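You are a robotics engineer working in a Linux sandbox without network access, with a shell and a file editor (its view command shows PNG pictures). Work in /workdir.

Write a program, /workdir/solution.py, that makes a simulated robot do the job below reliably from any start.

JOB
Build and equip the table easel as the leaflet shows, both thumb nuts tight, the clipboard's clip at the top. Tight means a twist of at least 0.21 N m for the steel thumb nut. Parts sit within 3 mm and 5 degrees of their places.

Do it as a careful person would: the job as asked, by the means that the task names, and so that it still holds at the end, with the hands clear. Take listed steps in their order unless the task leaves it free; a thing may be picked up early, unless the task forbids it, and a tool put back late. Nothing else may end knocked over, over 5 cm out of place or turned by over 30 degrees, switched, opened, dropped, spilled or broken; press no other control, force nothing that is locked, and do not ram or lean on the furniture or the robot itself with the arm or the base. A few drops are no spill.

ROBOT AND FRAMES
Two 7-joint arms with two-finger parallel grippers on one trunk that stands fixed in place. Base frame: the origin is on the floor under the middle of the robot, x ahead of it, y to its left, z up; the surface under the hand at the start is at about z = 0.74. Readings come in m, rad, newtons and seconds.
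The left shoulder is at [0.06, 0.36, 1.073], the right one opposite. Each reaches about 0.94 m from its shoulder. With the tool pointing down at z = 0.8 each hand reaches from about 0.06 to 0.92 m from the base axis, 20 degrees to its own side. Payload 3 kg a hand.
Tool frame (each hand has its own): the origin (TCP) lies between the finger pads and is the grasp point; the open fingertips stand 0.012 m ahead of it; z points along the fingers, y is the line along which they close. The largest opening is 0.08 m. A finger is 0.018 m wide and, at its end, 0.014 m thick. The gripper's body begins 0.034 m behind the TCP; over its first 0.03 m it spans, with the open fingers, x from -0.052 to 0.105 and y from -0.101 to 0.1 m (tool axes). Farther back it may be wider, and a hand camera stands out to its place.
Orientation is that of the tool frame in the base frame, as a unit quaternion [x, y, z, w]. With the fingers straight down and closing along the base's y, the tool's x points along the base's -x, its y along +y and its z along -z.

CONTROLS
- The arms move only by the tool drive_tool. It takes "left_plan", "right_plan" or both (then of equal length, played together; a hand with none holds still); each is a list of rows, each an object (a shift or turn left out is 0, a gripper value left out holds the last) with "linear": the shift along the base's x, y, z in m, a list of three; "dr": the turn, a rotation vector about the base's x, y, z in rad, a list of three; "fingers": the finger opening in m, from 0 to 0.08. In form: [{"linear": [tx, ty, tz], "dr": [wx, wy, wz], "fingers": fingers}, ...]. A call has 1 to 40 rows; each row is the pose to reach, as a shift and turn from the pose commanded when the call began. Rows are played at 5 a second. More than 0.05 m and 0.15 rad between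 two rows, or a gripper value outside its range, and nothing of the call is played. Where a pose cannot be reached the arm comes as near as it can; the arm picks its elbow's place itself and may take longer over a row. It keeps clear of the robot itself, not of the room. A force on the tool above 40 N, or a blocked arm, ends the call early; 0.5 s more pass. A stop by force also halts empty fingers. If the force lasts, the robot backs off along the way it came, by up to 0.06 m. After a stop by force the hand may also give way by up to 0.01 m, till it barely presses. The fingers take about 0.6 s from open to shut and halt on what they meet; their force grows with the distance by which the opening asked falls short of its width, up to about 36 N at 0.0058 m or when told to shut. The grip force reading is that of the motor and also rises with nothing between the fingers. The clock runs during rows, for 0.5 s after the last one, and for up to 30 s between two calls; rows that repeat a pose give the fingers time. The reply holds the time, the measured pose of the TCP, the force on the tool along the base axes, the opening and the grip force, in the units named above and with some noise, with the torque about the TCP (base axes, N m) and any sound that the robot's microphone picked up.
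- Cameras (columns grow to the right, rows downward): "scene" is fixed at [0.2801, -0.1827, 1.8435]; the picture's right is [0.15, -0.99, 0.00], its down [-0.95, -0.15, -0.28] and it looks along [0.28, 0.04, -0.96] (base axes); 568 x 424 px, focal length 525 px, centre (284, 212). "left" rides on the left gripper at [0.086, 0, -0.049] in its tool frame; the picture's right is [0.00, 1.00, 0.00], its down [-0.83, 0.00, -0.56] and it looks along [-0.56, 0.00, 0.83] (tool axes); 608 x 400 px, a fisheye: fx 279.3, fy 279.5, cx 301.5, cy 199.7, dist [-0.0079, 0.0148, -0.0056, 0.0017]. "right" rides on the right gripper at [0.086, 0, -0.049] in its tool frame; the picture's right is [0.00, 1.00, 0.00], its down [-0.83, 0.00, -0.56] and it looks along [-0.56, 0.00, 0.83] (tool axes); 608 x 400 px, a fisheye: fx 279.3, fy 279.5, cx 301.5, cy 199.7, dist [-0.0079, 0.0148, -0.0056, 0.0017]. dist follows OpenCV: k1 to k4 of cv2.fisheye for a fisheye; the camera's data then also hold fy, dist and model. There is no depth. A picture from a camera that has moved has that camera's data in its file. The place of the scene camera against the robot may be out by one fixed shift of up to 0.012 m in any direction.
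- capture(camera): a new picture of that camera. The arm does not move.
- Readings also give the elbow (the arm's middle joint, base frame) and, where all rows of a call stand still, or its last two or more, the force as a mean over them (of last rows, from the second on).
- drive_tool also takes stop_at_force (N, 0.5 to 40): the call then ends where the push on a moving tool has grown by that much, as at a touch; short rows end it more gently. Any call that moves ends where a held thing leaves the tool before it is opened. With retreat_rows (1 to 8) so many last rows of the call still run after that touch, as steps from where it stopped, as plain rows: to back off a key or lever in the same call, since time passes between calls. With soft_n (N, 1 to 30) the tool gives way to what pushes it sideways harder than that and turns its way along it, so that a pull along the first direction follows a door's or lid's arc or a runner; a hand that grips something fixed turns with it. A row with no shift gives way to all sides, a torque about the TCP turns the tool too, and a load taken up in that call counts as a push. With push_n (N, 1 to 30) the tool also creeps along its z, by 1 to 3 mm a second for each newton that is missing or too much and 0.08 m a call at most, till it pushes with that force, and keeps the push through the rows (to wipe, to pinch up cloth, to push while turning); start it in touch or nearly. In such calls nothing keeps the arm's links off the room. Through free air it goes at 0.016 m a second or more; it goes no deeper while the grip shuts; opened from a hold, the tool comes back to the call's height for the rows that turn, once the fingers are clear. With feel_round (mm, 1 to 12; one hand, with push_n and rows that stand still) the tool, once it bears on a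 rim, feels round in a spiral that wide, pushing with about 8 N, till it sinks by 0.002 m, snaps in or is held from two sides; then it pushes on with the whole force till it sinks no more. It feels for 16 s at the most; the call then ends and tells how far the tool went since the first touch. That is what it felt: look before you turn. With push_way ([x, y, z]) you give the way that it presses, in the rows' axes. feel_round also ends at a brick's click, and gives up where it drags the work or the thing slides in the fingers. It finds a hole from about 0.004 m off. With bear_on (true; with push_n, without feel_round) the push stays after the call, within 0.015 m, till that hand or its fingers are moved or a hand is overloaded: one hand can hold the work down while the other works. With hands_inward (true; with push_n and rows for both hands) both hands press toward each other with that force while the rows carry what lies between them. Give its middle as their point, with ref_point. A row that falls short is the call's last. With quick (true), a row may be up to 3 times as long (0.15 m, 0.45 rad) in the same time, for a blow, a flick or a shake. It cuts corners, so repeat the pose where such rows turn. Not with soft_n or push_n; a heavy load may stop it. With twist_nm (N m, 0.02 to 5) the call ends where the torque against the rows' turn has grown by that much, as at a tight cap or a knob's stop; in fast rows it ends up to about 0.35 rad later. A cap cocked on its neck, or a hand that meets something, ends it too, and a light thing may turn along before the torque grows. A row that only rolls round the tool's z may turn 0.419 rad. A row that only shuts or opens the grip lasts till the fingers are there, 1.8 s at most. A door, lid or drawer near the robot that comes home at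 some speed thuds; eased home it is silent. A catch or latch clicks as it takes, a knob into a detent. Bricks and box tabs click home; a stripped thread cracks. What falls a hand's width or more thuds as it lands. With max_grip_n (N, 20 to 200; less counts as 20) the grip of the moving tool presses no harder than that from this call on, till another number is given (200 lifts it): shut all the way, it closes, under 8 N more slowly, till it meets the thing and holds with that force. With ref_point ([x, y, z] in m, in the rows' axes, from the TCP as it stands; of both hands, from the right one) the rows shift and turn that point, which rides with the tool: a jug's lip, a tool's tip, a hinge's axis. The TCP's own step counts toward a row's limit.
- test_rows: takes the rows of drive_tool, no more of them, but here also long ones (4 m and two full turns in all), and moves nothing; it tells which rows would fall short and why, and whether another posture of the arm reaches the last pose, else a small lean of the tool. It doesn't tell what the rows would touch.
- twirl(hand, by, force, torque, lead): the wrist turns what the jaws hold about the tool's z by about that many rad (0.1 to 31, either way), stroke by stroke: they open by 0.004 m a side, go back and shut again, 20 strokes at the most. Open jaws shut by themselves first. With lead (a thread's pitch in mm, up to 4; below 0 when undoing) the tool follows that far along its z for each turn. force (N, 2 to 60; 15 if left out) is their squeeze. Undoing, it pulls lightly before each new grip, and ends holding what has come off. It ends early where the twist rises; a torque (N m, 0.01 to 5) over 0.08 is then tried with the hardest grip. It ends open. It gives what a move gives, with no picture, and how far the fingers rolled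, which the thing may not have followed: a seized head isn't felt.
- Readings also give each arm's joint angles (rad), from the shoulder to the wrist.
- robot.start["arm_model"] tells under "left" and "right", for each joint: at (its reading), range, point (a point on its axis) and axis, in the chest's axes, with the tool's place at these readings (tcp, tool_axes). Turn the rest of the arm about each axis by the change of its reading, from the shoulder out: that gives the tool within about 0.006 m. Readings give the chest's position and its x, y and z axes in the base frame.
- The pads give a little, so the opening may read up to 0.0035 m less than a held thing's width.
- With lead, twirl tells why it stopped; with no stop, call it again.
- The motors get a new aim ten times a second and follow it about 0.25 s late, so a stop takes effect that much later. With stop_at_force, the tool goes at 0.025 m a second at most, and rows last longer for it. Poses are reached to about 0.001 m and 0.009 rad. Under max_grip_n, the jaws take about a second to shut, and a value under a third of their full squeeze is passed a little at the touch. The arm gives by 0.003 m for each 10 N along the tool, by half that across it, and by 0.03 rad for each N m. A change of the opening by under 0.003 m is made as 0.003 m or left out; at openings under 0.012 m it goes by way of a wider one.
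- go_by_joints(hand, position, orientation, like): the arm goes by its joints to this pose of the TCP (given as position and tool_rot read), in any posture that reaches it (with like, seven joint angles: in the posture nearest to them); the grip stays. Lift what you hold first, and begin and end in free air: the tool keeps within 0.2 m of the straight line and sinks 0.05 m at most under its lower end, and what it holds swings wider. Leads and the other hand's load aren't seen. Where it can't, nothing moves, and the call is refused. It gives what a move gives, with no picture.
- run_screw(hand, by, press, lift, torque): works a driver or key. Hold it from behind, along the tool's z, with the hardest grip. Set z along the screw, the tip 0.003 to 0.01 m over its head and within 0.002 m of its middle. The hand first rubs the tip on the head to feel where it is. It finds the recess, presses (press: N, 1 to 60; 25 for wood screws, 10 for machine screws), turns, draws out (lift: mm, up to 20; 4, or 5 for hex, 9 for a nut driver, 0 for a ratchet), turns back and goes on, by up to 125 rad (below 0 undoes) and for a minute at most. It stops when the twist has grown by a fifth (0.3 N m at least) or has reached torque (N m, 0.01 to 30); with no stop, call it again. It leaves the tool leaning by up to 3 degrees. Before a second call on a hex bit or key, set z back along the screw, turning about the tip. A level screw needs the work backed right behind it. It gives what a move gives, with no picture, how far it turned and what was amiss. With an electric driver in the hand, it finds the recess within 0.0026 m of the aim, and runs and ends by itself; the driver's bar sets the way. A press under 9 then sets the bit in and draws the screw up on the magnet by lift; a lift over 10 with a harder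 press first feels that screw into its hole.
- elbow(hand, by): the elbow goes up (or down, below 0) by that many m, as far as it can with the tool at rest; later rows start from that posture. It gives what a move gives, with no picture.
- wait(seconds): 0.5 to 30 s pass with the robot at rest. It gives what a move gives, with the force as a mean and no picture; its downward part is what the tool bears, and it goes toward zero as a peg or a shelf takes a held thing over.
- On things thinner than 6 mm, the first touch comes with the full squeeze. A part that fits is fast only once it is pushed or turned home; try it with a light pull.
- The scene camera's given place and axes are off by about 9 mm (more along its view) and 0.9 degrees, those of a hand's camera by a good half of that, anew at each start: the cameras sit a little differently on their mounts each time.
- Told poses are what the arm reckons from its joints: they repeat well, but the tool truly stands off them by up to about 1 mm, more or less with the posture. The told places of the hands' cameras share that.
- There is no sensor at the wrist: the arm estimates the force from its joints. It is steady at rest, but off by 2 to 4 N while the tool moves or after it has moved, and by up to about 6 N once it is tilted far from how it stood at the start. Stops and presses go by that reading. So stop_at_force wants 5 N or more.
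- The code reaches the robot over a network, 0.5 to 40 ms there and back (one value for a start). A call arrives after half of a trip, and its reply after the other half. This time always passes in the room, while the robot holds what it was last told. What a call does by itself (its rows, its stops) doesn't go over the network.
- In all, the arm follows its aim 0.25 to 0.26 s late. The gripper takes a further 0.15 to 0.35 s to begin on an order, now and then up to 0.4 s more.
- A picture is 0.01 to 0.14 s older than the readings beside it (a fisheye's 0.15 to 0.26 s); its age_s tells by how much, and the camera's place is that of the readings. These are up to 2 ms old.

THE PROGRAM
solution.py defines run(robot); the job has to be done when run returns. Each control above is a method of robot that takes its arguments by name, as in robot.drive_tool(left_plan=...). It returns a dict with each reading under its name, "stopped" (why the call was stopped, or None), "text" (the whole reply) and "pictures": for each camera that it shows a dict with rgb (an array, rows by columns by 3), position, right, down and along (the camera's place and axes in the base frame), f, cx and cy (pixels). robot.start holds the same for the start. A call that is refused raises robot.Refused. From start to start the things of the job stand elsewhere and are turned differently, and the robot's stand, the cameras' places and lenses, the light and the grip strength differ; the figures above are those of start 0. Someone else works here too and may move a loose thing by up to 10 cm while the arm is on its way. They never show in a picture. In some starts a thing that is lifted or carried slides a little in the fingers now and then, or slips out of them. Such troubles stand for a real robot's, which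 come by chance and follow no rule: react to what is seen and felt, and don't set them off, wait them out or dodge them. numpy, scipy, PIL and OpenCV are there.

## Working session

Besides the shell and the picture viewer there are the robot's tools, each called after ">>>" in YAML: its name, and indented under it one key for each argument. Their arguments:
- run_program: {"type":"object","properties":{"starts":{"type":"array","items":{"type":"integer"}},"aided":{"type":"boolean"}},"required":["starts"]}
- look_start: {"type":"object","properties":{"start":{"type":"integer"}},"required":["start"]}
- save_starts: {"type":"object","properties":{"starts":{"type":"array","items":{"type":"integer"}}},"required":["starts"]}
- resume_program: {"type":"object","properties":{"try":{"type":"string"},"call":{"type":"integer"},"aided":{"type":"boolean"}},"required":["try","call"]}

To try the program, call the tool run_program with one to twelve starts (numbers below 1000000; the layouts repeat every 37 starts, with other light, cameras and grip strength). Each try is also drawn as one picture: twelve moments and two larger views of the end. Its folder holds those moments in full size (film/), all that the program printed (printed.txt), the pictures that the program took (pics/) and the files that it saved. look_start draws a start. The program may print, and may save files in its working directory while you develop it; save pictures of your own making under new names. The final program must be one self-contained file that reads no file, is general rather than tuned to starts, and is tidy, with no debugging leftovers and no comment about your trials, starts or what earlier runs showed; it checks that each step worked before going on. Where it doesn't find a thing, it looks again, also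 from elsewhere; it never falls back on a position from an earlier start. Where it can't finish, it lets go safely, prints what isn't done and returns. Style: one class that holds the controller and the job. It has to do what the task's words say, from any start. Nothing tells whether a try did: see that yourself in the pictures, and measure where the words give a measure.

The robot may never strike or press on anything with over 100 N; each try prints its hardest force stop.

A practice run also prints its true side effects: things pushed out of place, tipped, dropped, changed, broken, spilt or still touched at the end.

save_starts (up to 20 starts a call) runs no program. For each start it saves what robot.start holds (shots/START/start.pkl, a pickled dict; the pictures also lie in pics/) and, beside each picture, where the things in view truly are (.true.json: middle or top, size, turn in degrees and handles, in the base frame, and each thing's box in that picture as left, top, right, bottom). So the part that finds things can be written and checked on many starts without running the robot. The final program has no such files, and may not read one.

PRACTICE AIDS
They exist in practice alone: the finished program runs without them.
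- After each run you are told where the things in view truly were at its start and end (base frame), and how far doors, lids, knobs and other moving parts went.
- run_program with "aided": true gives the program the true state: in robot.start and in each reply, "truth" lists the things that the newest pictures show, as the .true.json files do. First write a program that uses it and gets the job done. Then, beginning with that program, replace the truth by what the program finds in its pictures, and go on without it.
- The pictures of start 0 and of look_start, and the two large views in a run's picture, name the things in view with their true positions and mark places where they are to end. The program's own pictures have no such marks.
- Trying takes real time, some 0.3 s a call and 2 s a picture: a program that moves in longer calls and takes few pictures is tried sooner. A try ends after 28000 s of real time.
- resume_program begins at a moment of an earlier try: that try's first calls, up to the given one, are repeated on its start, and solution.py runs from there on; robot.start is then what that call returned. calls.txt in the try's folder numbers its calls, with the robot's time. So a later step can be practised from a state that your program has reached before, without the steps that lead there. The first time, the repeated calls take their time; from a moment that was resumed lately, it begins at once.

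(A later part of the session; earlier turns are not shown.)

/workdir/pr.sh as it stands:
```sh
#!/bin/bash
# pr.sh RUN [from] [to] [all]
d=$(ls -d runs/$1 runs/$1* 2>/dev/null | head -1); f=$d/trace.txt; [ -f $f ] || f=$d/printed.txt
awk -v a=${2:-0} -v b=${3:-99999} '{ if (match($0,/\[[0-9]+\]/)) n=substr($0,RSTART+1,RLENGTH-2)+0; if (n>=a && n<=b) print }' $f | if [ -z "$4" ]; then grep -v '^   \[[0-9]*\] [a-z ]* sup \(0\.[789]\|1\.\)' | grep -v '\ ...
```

```bash
cd /workdir; cat src/g_arrange.py src/h_job.py
```

```text
    # ------------------------------------------------------------ making room

    def above(self, level, *without):
        """The solids that rise above a level of the stand, given in millimetres."""
        return [s for s in self.solids(*without) if s.corners[:, 2].max() > self.stand[2, 3] + (level + 2.5) * MM]

    def loose(self, *kinds):
        return [thing for thing in self.things if not thing.joint and thing.kind in kinds]

    def spots(self, thing, keep_off=(), on_plate=True):
        """Free places for a thing, as pairs of its pose and the room round it."""
        model = SHAPES[thing.kind]
        if thing.kind in ("cheek", "clipboard"):
            racks = [self.stand @ T for kind, T in RACKED + [("clipboard", place(-120, -355))] if kind == thing.kind]
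            return [(T, 0.03) for T in racks if distance(model, shift(z=2 * MM) @ T, self.solids(thing)) > 0.2 * MM]
        rim = np.vstack([model.edges[:, :3], [(0, 0, 0)]]) * (1, 1, 0)
        half = np.abs(rim).max(0) / MM + 4
        home = moved(self.stand, PLATE.solids[:1])
        fields = [(self.stand, MAT, (-210, 130), (-487, 412), home + list(keep_off))]
        if thing.kind not in ROUND:
            fields.append((self.stand, -6, (-100, 125), (247 - half[1], 287 + half[1]), keep_off))
        elif on_plate:
            holes = [box((-71, 71), (y - 7, y + 7), (0, 1)) for y in (-70, 70)] + [box((-104, 24), (-190, -138), (0, 1))]
            fields.append((self.plate, 0, (-112, 70), (-198, 122), moved(self.plate, holes)))
        found = []
        for frame, level, xs, ys, extra in fields:
            places = grid(np.arange(xs[0] + half[0], xs[1] - half[0], 12), np.arange(ys[0] + half[1], ys[1] - half[1], 12), [level]) * MM
            room = room_around(frame, self.above(level, thing) + list(extra))(places[:, None] + rim).min(1)
            inside = np.minimum(places[:, :2] / MM - (xs[0], ys[0]) - half[:2], (xs[1], ys[1]) - half[:2] - places[:, :2] / MM).min(1)
            found += [(frame @ pose(at), min(gap, 0.035, (20 + edge) * MM)) for at, gap, edge in zip(places, room, inside) if gap > 8 * MM]
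        return found

    def stretch(self, arms, kind, poses):
        """How far the nearest of the arms has to stretch for its plainest grip on a part at each of the poses."""
        grip = min(GRIPS[kind], key=lambda grip: grip.cost)
        return np.min([posture(arm, poses @ grip.T).stretch for arm in arms], 0)

    def shelve(self, thing, takers, accept, keep_off=(), on_plate=True):
        """Moves a thing to a free spot that passes a test, within easy reach of one of the takers.  Tells whether it did.

        It ends upright if it can, else on its side.
        """
        givers = [arm for arm in self.arms if arm.load is thing] or [arm for arm in self.arms if self.plan(thing, thing.T, arms=[arm])]
        spots = self.spots(thing, keep_off, on_plate)
        if not givers or not spots:
            return False
        poses = np.array([T for T, _ in spots])
        costs = norm((poses - thing.T)[:, :2, 3], axis=1) - 8 * np.array([room for _, room in spots])
        costs += sum(8 * np.maximum(self.stretch(arms, thing.kind, poses) - 0.65, 0) for arms in (givers, takers))
        for tilts in SETTLING.get(thing.kind, [(0, 0)]) if thing.T[2, 2] < 0.95 else [(0, 0)]:
            cost = costs.copy()
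            for heading in np.arange(32 if any(tilts) else 16) * 135 * DEG:
                spot = rest = best = poses[cost.argmin()]
                cost[norm((poses - best)[:, :2, 3], axis=1) < 0.03] += 10
                if any(tilts):
                    spot, rest = (resting(thing.kind, turn(z=heading) @ turn(y=a * DEG), best[:3, 3], best[2, 3]) for a in tilts)
                plan = self.plan(thing, spot, arms=givers)
                if plan and accept(rest):
                    self.trace("shelve", thing.kind, plan.arm.name, mm(inv(self.stand) @ spot), mm(plan.grip.T @ DOWN), rest)
                    if not plan.arm.load:
                        self.pick(plan)
                        plan = self.plan(thing, spot) or plan
                    self.set_down(plan)
                    return True
        return False

    def relay(self, thing, seat):
        """Sets a thing down where and how a hand can take it to its seat; a nut on its side, where it can be righted.

        Failing that it goes to where both hands can take it.
        """
        def handy(rest):
            if thing.kind == "nut" and rest[2, 2] < 0.5:
                middle = apply(rest, middle_of("nut"))
                leaning = (resting("nut", turn(z=a) @ turn(y=24 * DEG), middle, middle[2] - 13.8 * MM) for a in np.arange(4) * np.pi / 2)
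                return any(self.plan(thing, goal, rest) for goal in leaning)
            return self.plan(thing, seat, rest)

        def in_the_open(rest):
            return all(self.plan(thing, rest, rest, [arm]) for arm in self.arms)

        return (self.shelve(thing, [arm for arm in self.arms if self.plan(thing, seat, seat, [arm])] or self.arms, handy)
                or not in_the_open(thing.T) and self.shelve(thing, self.arms, in_the_open))

    def drag(self, thing):
        """Draws a flat thing to where it can be gripped.  Tells whether it did."""
        model, solids = SHAPES[thing.kind], self.solids(thing)
        headings = np.arange(0, 360, 45) * DEG if thing.kind in ROUND else [np.pi]
        for length, heading in grid(np.arange(0.02, 0.18, 0.015), headings):
            way = length * self.stand[:3, :3] @ (np.cos(heading), np.sin(heading), 0)
            stages = [pose(share * way + 2 * MM * UP) for share in np.linspace(0, 1, 8)]
            if any(distance(model, T @ thing.T, solids) < 0.3 * MM for T in stages[1:]):
                continue
            end = pose(way) @ thing.T
            if thing.kind in ROUND and abs(floor_under(end[:3, 3], solids, 0.003) - end[2, 3]) > 2 * MM:
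                continue
            if not all(self.plan(thing, T, T) for T in (pose(0.75 * way) @ thing.T, end)):
                continue
            options = [(strain(arm, thing.T @ hold.T) + 0.3 * hold.cost, arm, hold) for arm in self.arms for hold in DRAGS[thing.kind]]
            for cost, arm, hold in sorted(options, key=lambda option: option[0]):
                tool, own = thing.T @ hold.T, moved(thing.T, model.solids)
                if np.isfinite(cost) and all(leeway(arm, T @ tool, hold.width, solids + moved(T @ shift(z=-MM), own)) >= 0 for T in stages):
                    self.trace("drag", thing.kind, arm.name, way, mm(hold.T @ DOWN))
                    self.pull(arm, thing, hold, way)
                    return True
        return False

    def pull(self, arm, thing, hold, way):
        """Pinches a thing or presses on it, and slides it along a way."""
        self.travel(arm, thing.T @ hold.T @ shift(z=-0.03), 0.03)
        self.check_place(thing, arm)
        self.go(arm, thing.T @ hold.T @ shift(z=-0.008), stride=8 * MM, rest=4, fingers=hold.width)
        if hold.width:
            self.creep(arm, thing.T @ hold.T)
            self.set_fingers(arm, 0, max_grip_n=20)
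            start = shift(z=1.5 * MM) @ arm.tool
        else:
            start = shift(z=-2.5 * MM) @ thing.T @ hold.T
        self.go(arm, start, pose(way) @ start, stride=4 * MM)
        if hold.width:
            self.release(arm, hold.width)
        else:
            self.go(arm, shift(z=0.03) @ arm.tool, stride=8 * MM)
            self.set_fingers(arm, 0.03)
        self.lay(thing, pose(way) @ thing.T)
        self.check_place(thing, arm)

    def unblock(self, thing):
        """Makes a thing grippable: drags it clear or moves a neighbour away.  Tells whether it did."""
        if thing.kind in DRAGS and self.drag(thing):
            return True
        around = moved(thing.T, [cylinder(110, (0, 1))])
        for other in sorted(self.loose(*ROUND, "bar", "slat"), key=lambda other: norm((other.T - thing.T)[:3, 3]))[:5]:
            if other is not thing and self.plan(thing, thing.T, without=[other]):
                if self.shelve(other, self.arms, lambda spot: True, around, on_plate=False):
                    return True
        return False

    # ------------------------------------------------------------ moving the plate

    def survey_stances(self):
        """For each stance of the plate, what it costs to slide it there and how many loose things lie there."""
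        fixed = moved(self.stand, STAND.solids[1:])
        fixed += [s for thing in self.things if thing.seat is None and thing.kind not in ROUND
                  for s in moved(thing.T, SHAPES[thing.kind].solids)]
        rims = np.einsum("...ij,pj->...pi", STANCES[..., :2, :2], PLATE_RIM[:, :2]) + STANCES[..., None, :2, 3]
        margin = room_around(self.stand, fixed)(rims).min(-1)
        crowd = sum(in_plate_way(STANCES, inv(self.stand) @ thing.T, thing.kind) for thing in self.loose(*ROUND) if thing.seat is None)
        toll = 0.3 + (7 * MM / (margin + 1e-5)) ** 3 + 0.3 * crowd
        borne = np.all((STANCES[..., 0, :] @ PLATE_LOADS.T) > -195 * MM, -1)
        toll[(margin < 2 * MM) | ~borne] = np.inf
        cost = np.full(toll.shape, np.inf)
        cost[nearest_stance(inv(self.stand) @ self.plate)] = 0
        for _ in range(100):
            cost = np.minimum(cost, ndimage.grey_erosion(cost, structure=-STRIDES, mode="constant", cval=np.inf) + toll)
        return Record(cost=cost, crowd=crowd, margin=margin)

    def overreach(self, joint, plates, arms=None):
        """The stretch that a joint asks for with the plate at these poses; the clamp's parts ask for that of the nuts."""
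        joints = NUT_JOINTS if joint.kind in ("bar", "washer", "nut") else [joint]
        return np.max([self.stretch(arms or self.arms, one.kind, plates @ one.seat) for one in joints], 0)

    def supposing(self, plate, test, added=()):
        """The result of a test with the plate standing at a pose, and with some things added."""
        present, things = self.plate, self.things
        self.things = things + list(added)
        self.set_plate(plate)
        result = test()
        self.things = things
        self.set_plate(present)
        return result

    def bring_in_reach(self, joint, accept, arms=None):
        """Slides the plate to the handiest stance in which a joint is within reach and that passes a test."""
        found = self.survey_stances()
        stretch = self.overreach(joint, self.stand @ STANCES, arms)
        score = 0.5 * found.cost + 5 * found.crowd + 40 * norm(STANCES - np.eye(4), axis=(-1, -2)) * (joint.kind == "tape")
        score += 4 * (np.maximum(stretch - 0.68, 0) / 0.01) ** 2 + np.where(found.margin > 6 * MM, 0, np.inf)
        for _ in range(20):
            best = np.unravel_index(score.argmin(), score.shape)
            if not np.isfinite(score[best]):
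                break
            score[tuple(slice(max(0, i - 2), i + 3) for i in best)] = np.inf
            if self.supposing(self.stand @ STANCES[best], accept):
                return self.slide_plate(plate_way(found.cost, best, inv(self.stand) @ self.plate))
        raise RuntimeError(f"the {joint.name} is out of reach wherever the plate stands")

    def plate_offset(self, goal):
        """How far the plate's farthest point is from a goal."""
        return norm((apply(self.plate, PLATE_RIM) - apply(goal, PLATE_RIM))[:, :2], axis=1).max()

    def restore_plate(self):
        cost, home = self.survey_stances().cost, nearest_stance(np.eye(4))
        if not np.isfinite(cost[home]):
            raise RuntimeError("the plate has no way back")
        self.slide_plate(plate_way(cost, home, inv(self.stand) @ self.plate), 1.2 * MM)

    def clear_way(self, way):
        """Moves the loose things out of the plate's way, and washers and nuts to where they can be gripped afterwards."""
        swept = [s for T in way for s in moved(self.stand @ T, PLATE.solids[:1])]
        end = self.stand @ way[-1]
        clamp = [Record(kind=joint.kind, T=end @ joint.seat, seat=None, joint=None) for joint in JOINTS if joint.kind in ("bar", "nut")]

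        def grippable(thing, spot):
            probe = Record(kind=thing.kind)
            self.lay(probe, spot)
            later = spot if probe.seat is None else end @ probe.seat
            return self.supposing(end, lambda: self.plan(thing, later, later), clamp)

        for thing in self.loose(*ROUND):
            needed = thing.kind in ("washer", "nut")
            in_way = thing.seat is None and in_plate_way(way, inv(self.stand) @ thing.T, thing.kind).any()
            if in_way or needed and not grippable(thing, thing.T):
                joint = next(joint for joint in JOINTS if joint.kind == thing.kind and not self.mounted(joint.name))
                takers = [min(self.arms, key=lambda arm: self.stretch([arm], thing.kind, end @ joint.seat))]
                if not self.shelve(thing, takers, lambda spot: grippable(thing, spot), swept, on_plate=needed):
                    if not self.plan(thing, thing.T) and self.unblock(thing):
                        return self.clear_way(way)
                    if in_way:
                        raise RuntimeError(f"the {thing.kind} can't be moved out of the plate's way")
                if self.lost:
                    self.find_missing()
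                    return self.clear_way(way)

    def handle_for(self, way):
        """The hand and the grip, in the plate's frame, with which the plate is best slid along a way."""
        holds = [(grip.T, grip) for grip in HANDLES["plate"]]
        holds += [(thing.seat @ grip.T, grip) for thing in self.mounted() for grip in HANDLES.get(thing.kind, ())]
        plates = self.stand @ way
        options = [(grip.cost / 2 + (wrenching(way, T[:3, 3]) / 0.06) ** 2 + strain(arm, plates @ T).max(), arm, T, grip.width + 0.012)
                   for arm in self.arms for T, grip in holds]
        riders = [thing for thing in self.things if thing.seat is not None]
        own = PLATE.solids[1:] + [s for thing in riders for s in moved(thing.seat, SHAPES[thing.kind].solids)]
        others = [s for thing in self.things if thing.seat is None for s in moved(thing.T, SHAPES[thing.kind].solids)]
        for cost, arm, T, opening in sorted(options, key=lambda option: option[0]):
            if np.isfinite(cost) and all(leeway(arm, P @ T @ shift(z=-back), opening, others + moved(P, own)) >= 0
                                         for P in [*plates[::3], plates[-1]] for back in (0, 0.015, 0.035)):
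                self.trace("handle", arm.name, mm(T @ DOWN), round(wrenching(way, T[:3, 3]), 3))
                return arm, T, opening
        raise RuntimeError("the plate can't be taken hold of")

    def slide_plate(self, way, tolerance=4 * MM):
        """Slides the plate along a way, measuring it as it goes."""
        self.trace("way", len(way), mm(way[-1]))
        self.clear_way(way)
        arm, handle, opening = self.handle_for(way)
        goals = list(self.stand @ way)
        self.travel(arm, self.plate @ handle @ shift(z=-0.035), opening)
        self.measure_easel(self.look(arm))
        self.go(arm, self.plate @ handle @ shift(z=-0.02), rest=1)
        try:
            if self.creep(arm, self.plate @ handle, 8, 4 * MM) and norm((arm.tool - self.plate @ handle)[:3, 3]) > 2 * MM:
                raise RuntimeError("the hand met something at the plate")
            self.set_fingers(arm, 0, max_grip_n=200)
            height = arm.tool[2, 3]
            for stage in range(len(goals) // 5 + 6):
                self.measure_easel(self.look(arm))
                self.trace("plate", mm(inv(self.stand) @ self.plate), arm.opening, arm.force, arm.moment)
                ahead = goals[5 * stage + 1:5 * stage + 6]
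                if not ahead and self.plate_offset(goals[-1]) < tolerance:
                    break
                if self.plate_offset(goals[min(5 * stage, len(goals) - 1)]) > 0.025:
                    raise RuntimeError("the plate doesn't follow the hand")
                hold = inv(levelled(self.plate)) @ arm.tool
                tools = [shift(z=height - (goal @ hold)[2, 3]) @ goal @ hold for goal in ahead or goals[-1:]]
                rows = [T for A, B in zip([arm.tool] + tools, tools) for T in between(arm, A, B, 4 * MM, 0.02)]
                self.drive(arm, rows + rows[-1:] * 2)
                self.set_plate(arm.tool @ inv(hold))
        except RuntimeError:
            self.doubt_all()
            raise
        finally:
            self.release(arm, opening)
        self.measure_easel(self.look(arm))
    # ------------------------------------------------------------ the job

    def is_done(self, joint):
        return bool(self.mounted(joint.name)) and (joint.kind != "nut" or joint.name in self.tight)

    def advance(self, joint):
        """Takes the next step toward a joint: the joint itself, or whatever it needs first."""
        while self.doubted and not any(arm.load for arm in self.arms):
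            thing = self.doubted.pop()
            self.verify(thing, thing.joint, [])
        self.find_missing()
        things, seat = self.loose(joint.kind) or self.mounted(joint.name), self.seat_of(joint)
        held = [arm.load for arm in self.arms if arm.load]

        def servable():
            return self.plan(things[0], self.seat_of(joint), self.seat_of(joint), without=self.mounted(joint.name))

        def direct():
            return [plan for plan in (self.plan(thing, self.seat_of(joint)) for thing in things) if plan]

        if held:
            held[0].tries += 1
            plan = held[0].kind == joint.kind and held[0].tries < 3 and not self.doubted and self.plan(held[0], seat)
            return self.mount(joint, plan) if plan else self.put_away(held[0])
        for thing in self.loose(joint.kind):
            if norm((thing.T - seat)[:3, 3]) < 8 * MM and self.misfit(thing, joint) < 0.8:
                return self.verify(thing, joint, [])
        if joint.kind in ("slat", CUPS[0]) and self.restored.count(joint.kind) < 2 and self.plate_offset(self.stand) > 3 * MM:
            self.restored.append(joint.kind)
            return self.restore_plate()
        if joint.kind in ("bar", "washer", "nut") and self.overreach(joint, self.plate) > 0.705 or not servable():
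            return self.bring_in_reach(joint, servable)
        if self.mounted(joint.name):
            return self.tighten(self.mounted(joint.name)[0])
        plans = direct()
        if plans:
            return self.mount(joint, min(plans, key=lambda plan: plan.cost))
        grippable = [thing for thing in things if self.plan(thing, thing.T)]
        if any(self.relay(thing, seat) for thing in grippable):
            return None
        if any(self.unblock(thing) for thing in things if not any(thing is other for other in grippable)):
            return None
        if not grippable and self.plate_offset(self.stand) > 0.02:
            return self.restore_plate()
        arms = [arm for arm in self.arms if any(self.plan(thing, thing.T, arms=[arm]) for thing in grippable)]
        return self.bring_in_reach(joint, direct, arms)

    def put_away(self, thing):
        """Sets a held thing down anywhere free."""
        if not self.shelve(thing, self.arms, lambda spot: True):
            raise RuntimeError(f"there is no place for the {thing.kind}")

    def recover(self):
        """After a failed step: notes what has left the fingers, draws the hands back and looks for the plate if it has gone."""
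        for arm in self.arms:
            if not arm.parked:
                self.drive(arm, [arm.tool] * 3)
                if arm.load:
                    try:
                        self.measure_load(arm, self.look(arm))
                    except RuntimeError:
                        self.put_away(arm.load)
                if self.astray or self.gap(arm, arm.tool, arm.opening, self.solids()) < 4 * MM:
                    self.go(arm, shift(z=0.07 if self.astray else 0.03) @ arm.tool, stride=8 * MM)
        if self.astray:
            self.measure_easel(self.look_at(apply(self.plate, (0, -0.04, 0)), 0.3, unlike=self.astray[1:]), 0.1)

    def persist(self, step, finished, patience=8):
        """Repeats a step till it has done its work, recovering from each failure."""
        failures = 0
        for _ in range(5 * patience):
            if finished():
                return
            try:
                if failures:
                    self.recover()
                step()
            except (RuntimeError, self.robot.Refused) as trouble:
                print("trouble:", trouble)
                failures += 1
                if failures >= patience:
                    break
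        raise RuntimeError("a step failed too often")

    def inspect(self):
        """Looks at the finished easel and checks the parts that lie in the open."""
        views = []
        for target in ((0.02, -0.13, 0.03), (-0.02, 0.02, 0.08)):
            views.insert(0, self.look_at(apply(self.plate, target), 0.22, unlike=[view.T[:3, 2] for view in views]))
            self.measure_easel(views[0])
        for thing in self.mounted():
            if thing.kind in ("peg", "clipboard", "tape", *CUPS):
                self.verify(thing, thing.joint, showing(views, apply(thing.T, middle_of(thing.kind)), self.solids(thing)))
        self.checked = True

    def next_joint(self):
        return next((joint for joint in JOINTS if not self.is_done(joint)), None)

    def finish(self):
        """Lets go of whatever is held and takes both hands away."""
        for arm in self.arms:
            for step in (self.recover, lambda: arm.load and self.put_away(arm.load), lambda: self.park(arm)):
                try:
                    step()
                except (RuntimeError, self.robot.Refused) as trouble:
                    print("trouble:", trouble)

    def run(self):
        try:
            self.persist(self.find_kit, lambda: self.ready, 3)
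            for _ in range(len(JOINTS) + 16):
                joint = self.next_joint()
                if joint:
                    self.persist(lambda: self.advance(joint), lambda: self.next_joint() is not joint)
                    self.trace("DONE", joint.name)
                else:
                    self.persist(self.inspect, lambda: self.checked or self.next_joint(), 3)
        except (RuntimeError, self.robot.Refused) as trouble:
            print("giving up:", trouble)
        if self.ready:
            self.finish()
        undone = [joint.name for joint in JOINTS if not self.is_done(joint)]
        print("not done: " + ", ".join(undone) if undone else "The easel is built and equipped.")


def run(robot):
    EaselJob(robot).run()
```

```bash
cd /workdir; for i in 0 1 2 3 4 5 7 8 10 11 12 13 15 19 21 22 23 24 25 26 27 28 29 30 31 32 33 34 35 36; do uniq v/d$i.txt | sed 's/  */ /g' | cut -c1-330; done
```

```text
0 [ 625. -127.]
The easel is built and equipped.
 t=926 cpu=97 drag washer l [ -0. -20.]
1 [775. -77.]
The easel is built and equipped.
 t=1044 cpu=106 PLATE [-110. -10. 52.5]; shelve washer r [-97 105 0]; drag washer l [ 0. 20.]; shelve nut l [-94 36 0]; by l [10 70 57] 0.056; PLATE [0. 0. 0.]; by l [10 70 57] 0.059; drag ledge l [-50. 0.]
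2 [775. -77.]
trouble: the left hand has no free way
The easel is built and equipped.
 t=1071 cpu=119 PLATE [-95. -20. 47.5]; shelve washer r [-97 33 0]; shelve nut r [-120 179 -16]; shelve nut l [-132 227 -16]; by l [10 70 57] 0.048; PLATE [0. 0. 0.]; by l [10 70 57] 0.051; drag ledge l [-50. 0.]
3 [775. 23.]
The easel is built and equipped.
 t=1048 cpu=107 PLATE [-95. 0. 47.5]; drag washer l [ 0. 20.]; shelve nut l [-70 0 0]; shelve nut l [-192 -97 -16]; by l [10 70 56] 0.068; PLATE [0. 0. 0.]; by l [10 70 56] 0.071; drag ledge l [-50. 0.]; shelve yellow cup l [-169 106 -16]
4 [575. -77.]
The easel is built and equipped.
 t=919 cpu=101 
5 [675. -27.]
The easel is built and equipped.
 t=963 cpu=114 PLATE [-20. 5. 7.5]; by l [10 70 54] 0.054; PLATE [0. 0. 0.]; by l [10 70 54] 0.054
7 [775. -77.]
The easel is built and equipped.
 t=1122 cpu=112 PLATE [-115. -5. 50.]; shelve peg r [ 5 -236 -16]; shelve washer l [-159 356 -16]; shelve washer l [-195 140 -16]; shelve nut l [-94 36 0]; shelve nut l [-192 239 -16]; by l [10 70 57] 0.095; PLATE [0. 0. 0.]; by l [10 70 57] 0.065; drag ledge l [-50. 0.]; shelve blue cup l [-157 190 -16]
8 [725. -77.]
The easel is built and equipped.
 t=1043 cpu=134 PLATE [-35. -55. 0.]; by r [ 10 -70 54] 0.035; shelve bar l [-194 310 -16]; drag washer l [-20. 0.]; PLATE [0. 0. 0.]; by r [ 10 -70 54] 0.035; shelve blue cup l [-169 250 -16]
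10 [ 625. -127.]
The easel is built and equipped.
 t=957 cpu=99 drag washer l [-14. -14.]; shelve washer l [-87 176 -16]
11 [725. 23.]
The easel is built and equipped.
 t=1000 cpu=103 PLATE [-75. -20. 35.]; drag washer l [ -0. -20.]; shelve nut l [-70 -12 0]; shelve nut l [-192 -97 -16]; by l [10 70 54] 0.05; PLATE [0. 0. 0.]; by l [10 70 54] 0.053
12 [675. -77.]
The easel is built and equipped.
 t=986 cpu=117 drag washer l [ 0. 35.]; shelve washer l [-87 176 -16]; shelve blue cup l [-157 286 -16]
13 [675. -77.]
The easel is built and equipped.
 t=936 cpu=102 shelve blue cup l [-157 286 -16]
15 [ 725. -177.]
The easel is built and equipped.
 t=975 cpu=90 PLATE [-30. -5. 0.]; by r [-55 -70 30] 0.045; shelve nut l [-180 -73 -16]; PLATE [0. 0. 0.]; by r [-55 -70 30] 0.045
19 [ 775. -127.]
giving up: a step failed too often
not done: right washer, left nut, right nut, middle slat, top slat, ledge, left peg, right peg, clipboard, tape, yellow cup, blue cup
 t=643 cpu=302 PLATE [-85. -20. 32.5]; shelve washer r [-73 -15 0]; shelve nut r [-180 131 -16]; shelve nut r [ -94 -108 0]; by r [-55 70 30] 0.095; PLATE [0. 0. 0.]; by r [-55 70 30] 0.095; PLATE [-90. -15. 35.]; by r [-55 70 30] 0.095; PLATE [0. 0. 0.]; by r [-55 70 30] 0.095; PLATE [-90. -15. 35.]; by r [-55 70 30] 0.095; PLA
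21 [825. 23.]
The easel is built and equipped.
 t=1302 cpu=150 PLATE [-80. -30. 40.]; shelve peg r [-199 -104 -16]; shelve washer l [-97 45 0]; shelve nut l [-94 96 0]; by r [ -40 -164 4] 0.18; PLATE [-120. 15. 60.]; shelve washer r [-148 50 0]; shelve tape l [-143 228 -16]; by r [ 10 -70 57] 0.051; shelve washer r [-150 -66 0]; PLATE [0. 0. 0.]; by l [10 70 57] 0.077; drag 
22 [ 775. -127.]
The easel is built and equipped.
 t=1028 cpu=105 PLATE [-85. -20. 32.5]; shelve washer r [-73 9 0]; shelve nut r [-22 -12 0]; shelve nut r [ -94 -108 0]; by r [-55 70 30] 0.095; PLATE [0. 0. 0.]; by r [-55 70 30] 0.095; drag ledge l [-50. 0.]; shelve clipboard r [-120 -355 0]
23 [ 775. -177.]
trouble: the clipboard is out of reach wherever the plate stands
giving up: a step failed too often
not done: clipboard, tape, yellow cup, blue cup
 t=938 cpu=106 PLATE [-70. -10. 17.5]; shelve washer r [-73 9 0]; drag washer l [-14. 14.]; shelve nut r [-22 24 0]; by r [-55 70 30] 0.095; PLATE [0. 0. 0.]; by r [-55 70 30] 0.095; shelve slat l [-192 21 -16]; drag ledge l [-65. 0.]
24 [675. -77.]
trouble: the right washer is out of reach wherever the plate stands
giving up: a step failed too often
not done: right washer, left nut, right nut, middle slat, top slat, ledge, left peg, right peg, clipboard, tape, yellow cup, blue cup
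 t=125 cpu=52 
25 [ 825. -127.]
The easel is built and equipped.
 t=1238 cpu=130 PLATE [-120. -10. 60.]; shelve washer l [-195 224 -16]; shelve washer r [-85 21 0]; shelve tape l [-143 204 -16]; shelve nut r [-94 -24 0]; shelve nut r [ -94 -108 0]; by r [10 70 57] 0.062; PLATE [0. 0. 0.]; by r [10 70 57] 0.065; drag slat l [-35. 0.]; shelve slat l [-192 45 -16]; drag ledge l [-125. 0.]; drag 
26 [675. -77.]
The easel is built and equipped.
 t=904 cpu=94 
27 [675. 23.]
giving up: a step failed too often
not done: right washer, left nut, right nut, middle slat, top slat, ledge, left peg, right peg, clipboard, tape, yellow cup, blue cup
 t=376 cpu=189 PLATE [-20. -15. -2.5]; by l [-55 -70 30] 0.042; PLATE [0. 0. 0.]; by l [-55 -70 30] 0.044; PLATE [-20. -15. -2.5]; by l [-55 -70 30] 0.042; PLATE [0. 0. 0.]; by l [-55 -70 30] 0.044; PLATE [-20. -15. -2.5]; by l [-55 -70 30] 0.042; PLATE [0. 0. 0.]; by l [-55 -70 30] 0.044; PLATE [-20. -15. -2.5]; by l [-55 -70 3
28 [775. -77.]
The easel is built and equipped.
 t=1096 cpu=104 PLATE [-105. -15. 52.5]; shelve washer l [-85 105 0]; shelve nut l [-192 131 -16]; shelve nut r [-94 24 0]; by l [10 70 57] 0.055; PLATE [0. 0. 0.]; by l [10 70 57] 0.058; drag ledge l [-50. 0.]; shelve blue cup l [-157 190 -16]
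29 [775. -77.]
The easel is built and equipped.
 t=1128 cpu=119 PLATE [-95. -20. 47.5]; shelve peg r [-127 -224 -16]; shelve peg r [ -43 -272 -16]; shelve washer r [-195 140 -16]; shelve nut r [-94 36 0]; shelve nut l [-144 335 -16]; by l [10 70 57] 0.042; PLATE [0. 0. 0.]; by l [10 70 57] 0.051; drag ledge l [-50. 0.]; shelve blue cup l [-157 190 -16]
30 [625. -27.]
The easel is built and equipped.
 t=934 cpu=103 
31 [ 675. -127.]
The easel is built and equipped.
 t=947 cpu=105 shelve yellow cup l [-13 178 -16]
32 [675. -27.]
The easel is built and equipped.
 t=1006 cpu=114 PLATE [-20. 10. 5.]; drag washer l [ -0. -20.]; shelve washer l [-61 9 0]; by r [ 10 -70 54] 0.082; PLATE [0. 0. 0.]; by r [ 10 -70 54] 0.082
33 [ 725. -177.]
The easel is built and equipped.
 t=942 cpu=93 PLATE [-25. -20. 0.]; by r [-55 -70 30] 0.011; PLATE [0. 0. 0.]; by r [-55 -70 30] 0.023
34 [675. -77.]
The easel is built and equipped.
 t=920 cpu=99 
35 [725. -27.]
The easel is built and equipped.
 t=1045 cpu=112 PLATE [-65. -25. 17.5]; shelve washer r [-73 9 0]; shelve nut r [-94 -24 0]; shelve nut l [-192 -85 -16]; by l [-55 70 30] 0.095; PLATE [0. 0. 0.]; by l [-55 70 30] 0.095; shelve blue cup l [-157 190 -16]
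36 [675. -77.]
The easel is built and equipped.
 t=909 cpu=101 
```

```bash
cd /workdir; ./pr.sh 026_start6 505 760 | head -130
```

```text
 [506] plate [ 1.16 -1.05 1.15 0.04 -0.1 -0.39] 0.0118 [-2.1 -0.5 2.6] [ 0.05 0.16 -0.37]
 [508] plate [ 1.25 -1.14 1.12 0.06 -0.07 -0.48] 0.0118 [ 0.6 -2.3 1.7] [-0.04 -0.56 -0.61]
 [510] plate [ 0.21 -0.72 1.16 0.08 -0.11 -0.14] 0.0118 [-1.1 -3.8 0.4] [-0.02 -0.33 -0.55]
== [513] t=1066 cpu=85 slid
== [530] t=1101 cpu=91 middle slat TRUE d=[ 0.7 0. -1.6] tilt 20 vs 20
== [544] t=1129 cpu=95 top slat TRUE d=[ 0. 0.5 -1.9] tilt 20 vs 20
 [544] drag ledge left [-0.05 -0. 0. ] [-13. 0. 26. 9.42 -9.42 -89.64]
 [553] ledge sup 0.31 n 50 d [ 0.75 2.43 0.75 0.21 -0.13 -0.17] 
trouble: the ledge isn't where it was
 [553] recover
 [560] found ledge [ 59.48 278.12 -6.36 -0.21 -0.21 -0.08] 0.87 331 TRUE d=[-0.3 -0.2 -1.7] tilt 0 vs 0
== [560] t=1161 cpu=101 found
== [576] t=1192 cpu=107 ledge TRUE d=[ 0.5 0.7 -1. ] tilt 20 vs 20
 [593] step [ 0.28 0.36 9.97 -0.07 0.13 0. ] [0.1 1. 0.9]
 [595] step [-0.27 -0.77 8.01 -0.07 0.13 0. ] [0.2 0.1 3. ]
 [597] step [ 0.52 0.44 7.51 0.06 -0.32 -0.01] [1.5 0.2 1.6]
 [599] step [-0.31 0.37 5.68 -0.07 0.13 0. ] [-1.1 -0.7 1.8]
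 [601] step [-0.19 -0.84 4.59 -0.07 0.13 0. ] [ 0.5 -0.4 1.2]
== [606] t=1231 cpu=112 left peg TRUE d=[ 0.9 0.6 -1.2] tilt 20 vs 20
 [616] easel sup 0.66 n 604 d [-0.23 0.18 1.24 -0.02 0.11 0.01] 
 [620] step [-0.02 -0.07 9.49 0.23 -0.04 -0.09] [-0.1 1. 1.3]
 [622] step [ 0.5 -0.59 8.21 -0.31 0.14 0.01] [0.2 0.2 0.6]
 [624] step [-0.29 0.53 7.88 0.23 -0.04 -0.09] [0.2 0. 2.3]
 [626] step [ 0.12 0.24 5.5 0.23 -0.04 -0.09] [-1.5 0.6 1.4]
 [628] step [ 0.02 -0.19 4.55 -0.31 0.14 0.01] [-0.6 1.3 -0.2]
 [630] easel sup 0.67 n 548 d [-0.11 0.12 0.09 -0.01 0.01 0.04] 
== [633] t=1271 cpu=117 right peg TRUE d=[-0. 1.3 -0.5] tilt 20 vs 20
 [635] easel sup 0.67 n 488 d [-0.2 -0.51 -0.4 -0.23 -0.32 -0.17] 
== [651] t=1311 cpu=124 clipboard TRUE d=[ 0.1 -0.1 -1. ] tilt 20 vs 20
 [663] easel sup 0.67 n 290 d [-0.24 0.14 -0.02 -0.13 0.13 0.09] 
 [665] easel sup 0.65 n 312 d [ 0.31 0.05 -0.16 0. -0.03 -0.07] 
 [668] easel sup 0.64 n 434 d [ 0.24 -0.12 0.01 -0.01 -0.04 -0.05] 
== [668] t=1351 cpu=132 tape TRUE d=[0. 1.1 0.3] tilt 0 vs 0
 [668] shelve yellow cup left [-169.08 105.92 -16. 0. 0. -0. ] [ 0. 0. 36.3 -0. -0. -120. ] [[ 1. -0. 0. 0.61]
 [ 0. 1. 0. 0.13]
 [ 0. 0. 1. 0.75]
 [ 0. 0. 0. 1. ]]
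 [693] easel sup 0.26 n 120 d [ 43.89 -4.98 -0.19 0.52 -0.06 -10.55] 
trouble: the easel isn't seen where it was
 [693] recover
trouble: a place is out of the cameras' reach
 [696] recover
trouble: a place is out of the cameras' reach
 [699] recover
trouble: a place is out of the cameras' reach
 [702] recover
trouble: a place is out of the cameras' reach
 [705] recover
trouble: a place is out of the cameras' reach
 [708] recover
 [711] drive_tool stopped: REACH
trouble: a place is out of the cameras' reach
 [711] recover
 [714] drive_tool stopped: REACH
trouble: a place is out of the cameras' reach
giving up: a step failed too often
 [714] recover
 [717] drive_tool stopped: REACH
trouble: a place is out of the cameras' reach
 [718] recover
 [721] drive_tool stopped: REACH
trouble: a place is out of the cameras' reach
 [721] shelve yellow cup right [-169.08 -62.08 -16. 0. 0. -0. ] [ 0.01 -0.24 36.61 -8.95 -8.89 -89.68] [[ 1. -0. 0. 0.61]
 [ 0. 1. 0. -0.04]
 [ 0. 0. 1. 0.75]
 [ 0. 0. 0. 1. ]]
not done: yellow cup, blue cup
```

```bash
cd /workdir; cat tr.py lg.py sv.py; ls runs/026_start6 | grep -v view_ | head -40
```

```text
# tr.py RUN name [from to]: truth changes of things
from dev import *
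import sys
f=glob.glob(f'runs/{sys.argv[1]}*')[0]; a,b=(int(x) for x in (sys.argv[3:5] or (0,9999))); seen=[]
off=min([int(x.split('_')[-1][:-4]) for x in glob.glob(f+'/view_*.pkl')])-[i for i,(n,kw,r) in enumerate(readlog(f)) if n=='capture'][0]
for i,(n,kw,r) in enumerate(readlog(f)):
    if n in('capture','start'):
        for t in r.get('truth') or []:
            if sys.argv[2] in t['name']:
                key=np.r_[np.array(t['centre'])*1000,t['tilt']]
                if all(norm(key-k)>2.5 for k in seen[-12:]):
                    seen.append(key)
                    if a<=i+off<=b: print(i+off,t['name'],t['centre'],t['yaw'],t['tilt'])
# lg.py RUN from to: calls with end poses
from dev import *
import sys
f=glob.glob(f'runs/{sys.argv[1]}*')[0]; a,b=(int(x) for x in sys.argv[2:4]); L=readlog(f)
off=min([int(x.split('_')[-1][:-4]) for x in glob.glob(f+'/view_*.pkl')])-[i for i,(n,kw,r) in enumerate(L) if n=='capture'][0]
for i,(n,kw,r) in enumerate(L):
    if a<=i+off<=b and n=='drive_tool':
        for h in('left','right'):
            if h+'_plan' in kw:
                R=Rotation.from_quat(r[h+'_tool_rot']).as_matrix()
                print(i+off,h,len(kw[h+'_plan']),(np.array(r[h+'_position'])*1000).round().astype(int),'axis',R[:,2],'cam',R[:2,0],'el',(np.array(r[h+'_elbow'])*1000).round().astype(int),'F',r[h+'_wrist_force'],r[h+'_gripper_width'],(r['stopped'] or '')[:60],r.get('heard',''))
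    elif a<=i+off<=b: print(i+off,n)
# usage: sv.py run_folder n1 n2 ... [s=scale] [c=cols] [z] (z = centre crop)
from dev import *
import sys
f=glob.glob(f'runs/{sys.argv[1]}*')[0]; opts=dict(a.split('=') for a in sys.argv[2:] if '=' in a); ns=[int(a) for a in sys.argv[2:] if a.isdigit()]
caps=[r for n,kw,r in readlog(f) if n=='capture']; allv=sorted(int(x.split('_')[-1][:-4]) for x in glob.glob(f+'/view_*.pkl')); ims=[]
for n in ns:
    v=pickle.load(open(f'{f}/view_{n}.pkl','rb')); v.image=make_view(list(caps[allv.index(n)]['pictures'].values())[0]).image
    s=float(opts.get('s',1.25)); im=draw(v,[] if 'raw' in sys.argv else v.items,scale=s,gain=1.1)
    if 'z' in opts: z=int(opts['z']); cy=int(opts.get('y',200)); im=im[int(max(0,cy-z*0.75)*s):int((cy+z*0.75)*s),int((306-z)*s):int((306+z)*s)].copy()
    cv2.putText(im,str(n),(5,22),0,0.8,(0,255,255),2); ims.append(im)
tile(ims,int(opts.get('c',2)))
calls.txt
film
film.png
log.pkl
pics
printed.txt
solution.py
state_188.pkl
state_204.pkl
state_218.pkl
state_232.pkl
state_340.pkl
state_463.pkl
state_492.pkl
state_51.pkl
state_513.pkl
state_530.pkl
state_544.pkl
state_560.pkl
state_576.pkl
state_606.pkl
state_633.pkl
state_651.pkl
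state_668.pkl
state_68.pkl
state_86.pkl
```

```bash
cd /workdir; python lg.py 026_start6 668 696; python tr.py 026_start6 ledge 576 800;  python tr.py 026_start6 clipb 640 800; python tr.py 026_start6 plate 640 800; python tr.py 026_start6 yellow 0 800
```

```text
668 capture
669 right 24 [ 440 -520 1000] axis [ 0. -0. -1.] cam [-1.  0.] el [  21 -407 1394] F [1.2, 1.1, 1.1] 0.0695  
670 left 24 [634 288 819] axis [-0. -0. -1.] cam [0.5  0.87] el [ 283  356 1312] F [0.3, 1.5, 1.0] 0.0655  
671 capture
672 left 2 [634 288 812] axis [-0. -0. -1.] cam [0.5  0.87] el [ 286  356 1308] F [0.6, -0.3, -0.6] 0.0655  
673 left 8 [634 288 785] axis [-0. -0. -1.] cam [0.49 0.87] el [ 301  355 1293] F [1.1, 0.5, -0.5] 0.0655  
674 left 3 [634 288 785] axis [-0. -0. -1.] cam [0.49 0.87] el [ 301  355 1293] F [1.1, 0.4, -0.6] 0.049  
675 left 7 [633 288 803] axis [-0. -0. -1.] cam [0.49 0.87] el [ 291  356 1303] F [0.3, 0.4, -1.0] 0.049  
676 capture
677 left 17 [607 129 800] axis [ 0. -0. -1.] cam [-0.71  0.7 ] el [ 276  259 1296] F [0.0, 1.1, -1.0] 0.049  
678 capture
679 left 3 [608 128 807] axis [ 0.  0. -1.] cam [-0.71  0.7 ] el [ 273  258 1298] F [0.1, 2.2, -0.8] 0.049  
680 left 8 [609 126 800] axis [ 0.  0. -1.] cam [-0.72  0.7 ] el [ 277  256 1294] F [-1.3, 0.6, 2.8] 0.049  
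681 left 3 [609 127 798] axis [ 0.  0. -1.] cam [-0.72  0.7 ] el [ 278  256 1293] F [0.4, 0.5, 0.1] 0.065  
682 left 6 [609 127 833] axis [ 0.  0. -1.] cam [-0.72  0.7 ] el [ 262  264 1311] F [-0.3, 0.0, -1.1] 0.065  
683 capture
684 left 19 [ 440  520 1001] axis [ 0. -0. -1.] cam [-1.  0.] el [  24  398 1395] F [1.0, -0.5, -1.2] 0.065  
685 right 24 [602 130 820] axis [ 0.13 -0.04 -0.99] cam [-0.96  0.26] el [ 276 -164 1220] F [-0.1, -0.2, 0.9] 0.0665  
686 capture
687 right 2 [603 130 814] axis [ 0.13 -0.03 -0.99] cam [-0.96  0.26] el [ 277 -164 1218] F [-0.1, 1.2, 0.7] 0.0665  
688 right 8 [607 128 786] axis [ 0.13 -0.04 -0.99] cam [-0.96  0.26] el [ 284 -158 1199] F [-0.6, 1.7, 1.1] 0.0665  
689 right 3 [606 128 786] axis [ 0.13 -0.04 -0.99] cam [-0.96  0.26] el [ 284 -158 1198] F [-0.6, 1.8, 1.1] 0.0495  
690 right 7 [606 128 804] axis [ 0.13 -0.04 -0.99] cam [-0.96  0.26] el [ 281 -161 1209] F [0.5, 1.3, 0.3] 0.0495  
691 capture
692 right 39 [ 773 -141  809] axis [ 0.08  0.12 -0.99] cam [-0.5  -0.86] el [ 360 -327 1198] F [0.5, -0.6, 2.2] 0.0495  
693 capture
694 right 3 [ 773 -141  809] axis [ 0.08  0.12 -0.99] cam [-0.5  -0.85] el [ 360 -327 1198] F [0.5, -0.1, 2.1] 0.0495  
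695 capture
696 right 11 [ 773 -141  878] axis [ 0.08  0.12 -0.99] cam [-0.5  -0.85] el [ 343 -330 1234] F [1.1, 0.2, -0.5] 0.0495  
693 lipped easel ledge [0.745, 0.002, 0.832] -100.0 70
698 lipped easel ledge [0.651, 0.007, 0.756] -89.0 142
642 sketch clipboard [0.82, -0.334, 0.789] -90.0 0
644 sketch clipboard [0.735, 0.023, 0.862] -90.0 20
647 sketch clipboard [0.741, 0.023, 0.838] -90.0 20
693 sketch clipboard [0.817, 0.012, 0.853] -87.0 20
0 yellow water cup [0.634, 0.287, 0.772] 116.0 0
676 yellow water cup [0.633, 0.287, 0.79] 115.0 0
678 yellow water cup [0.604, 0.131, 0.772] -178.0 0
683 yellow water cup [0.606, 0.128, 0.772] -178.0 0
691 yellow water cup [0.606, 0.128, 0.79] -178.0 0
693 yellow water cup [0.772, -0.143, 0.795] -103.0 3
698 yellow water cup [0.772, -0.142, 0.865] -103.0 3
701 yellow water cup [0.772, -0.143, 0.935] -103.0 3
704 yellow water cup [0.773, -0.143, 1.005] -103.0 3
707 yellow water cup [0.772, -0.143, 1.075] -103.0 3
710 yellow water cup [0.772, -0.142, 1.145] -103.0 3
713 yellow water cup [0.772, -0.143, 1.201] -103.0 3
720 yellow water cup [0.771, -0.143, 1.205] -103.0 3
723 yellow water cup [0.606, -0.039, 0.788] 168.0 0
728 yellow water cup [0.606, -0.038, 0.772] 167.0 0
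```

```bash
cd /workdir; python sv.py 026_start6 683 686 691 693 raw s=1.1; cat dev.py | head -40; sed -n '690,697p' runs/026_start6/calls.txt | cut -c1-300
```

```text
import pickle, glob, os
for _f in ['a_geom','b_parts','c_vision','c_vision2','d_arm']:
    if os.path.exists(f'/workdir/src/{_f}.py'): exec(compile(open(f'/workdir/src/{_f}.py').read(),_f,'exec'))
def draw(view,items,scale=2,flip=True,crop=None,gain=1.2):
    im=cv2.resize(np.clip(view.image[...,::-1]*gain,0,255).astype(np.uint8),None,fx=scale,fy=scale,interpolation=cv2.INTER_CUBIC)
    for edges,col in items:
        for u in project(view,edges[:,:3]):
            cv2.circle(im,tuple(int(round(((x+0.5)*scale-0.5)*16)) for x in u),12,col,-1,cv2.LINE_AA,4)
    if crop is not None:
        u=project(view,crop[0]); r=crop[1]; im=cv2.getRectSubPix(im,(int(2*r*scale),int(2*r*scale)),(float(u[0]*scale),float(u[1]*scale)))
    return np.ascontiguousarray(im[::-1,::-1]) if flip else im
def tile(ims,cols,out='/workdir/v/m1.png'):
    ims=list(ims); H=max(i.shape[0] for i in ims); W=max(i.shape[1] for i in ims)
    ims=[cv2.copyMakeBorder(i,0,H-i.shape[0],0,W-i.shape[1],0) for i in ims]
    while len(ims)%cols: ims.append(ims[0]*0)
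    cv2.imwrite(out,np.vstack([np.hstack(ims[i:i+cols]) for i in range(0,len(ims),cols)]))
def readlog(folder):
    out=[]
    with open(f'{folder}/log.pkl','rb') as f:
        while True:
            try: out.append(pickle.load(f))
            except EOFError: return out
def survey(folder):
    stand,views=pickle.load(open(f'{folder}/views.pkl','rb'))
    caps=[r for n,kw,r in readlog(folder) if n=='capture'][-len(views):]
    for v,r in zip(views,caps): v.image=make_view(list(r['pictures'].values())[0]).image; v.hand=list(r['pictures'])[0]
    return stand,views
np.set_printoptions(precision=2,suppress=True,linewidth=200)
def mm(T): return np.r_[T[:3,3]*1000, untwist(T)[3:]/DEG].round(2)
690 1402.6 s drive_tool
691 1402.7 s capture
692 1415.5 s drive_tool
693 1415.5 s capture
694 1417.2 s drive_tool
695 1417.2 s capture
696 1420.2 s drive_tool
697 1421.5 s drive_tool
```

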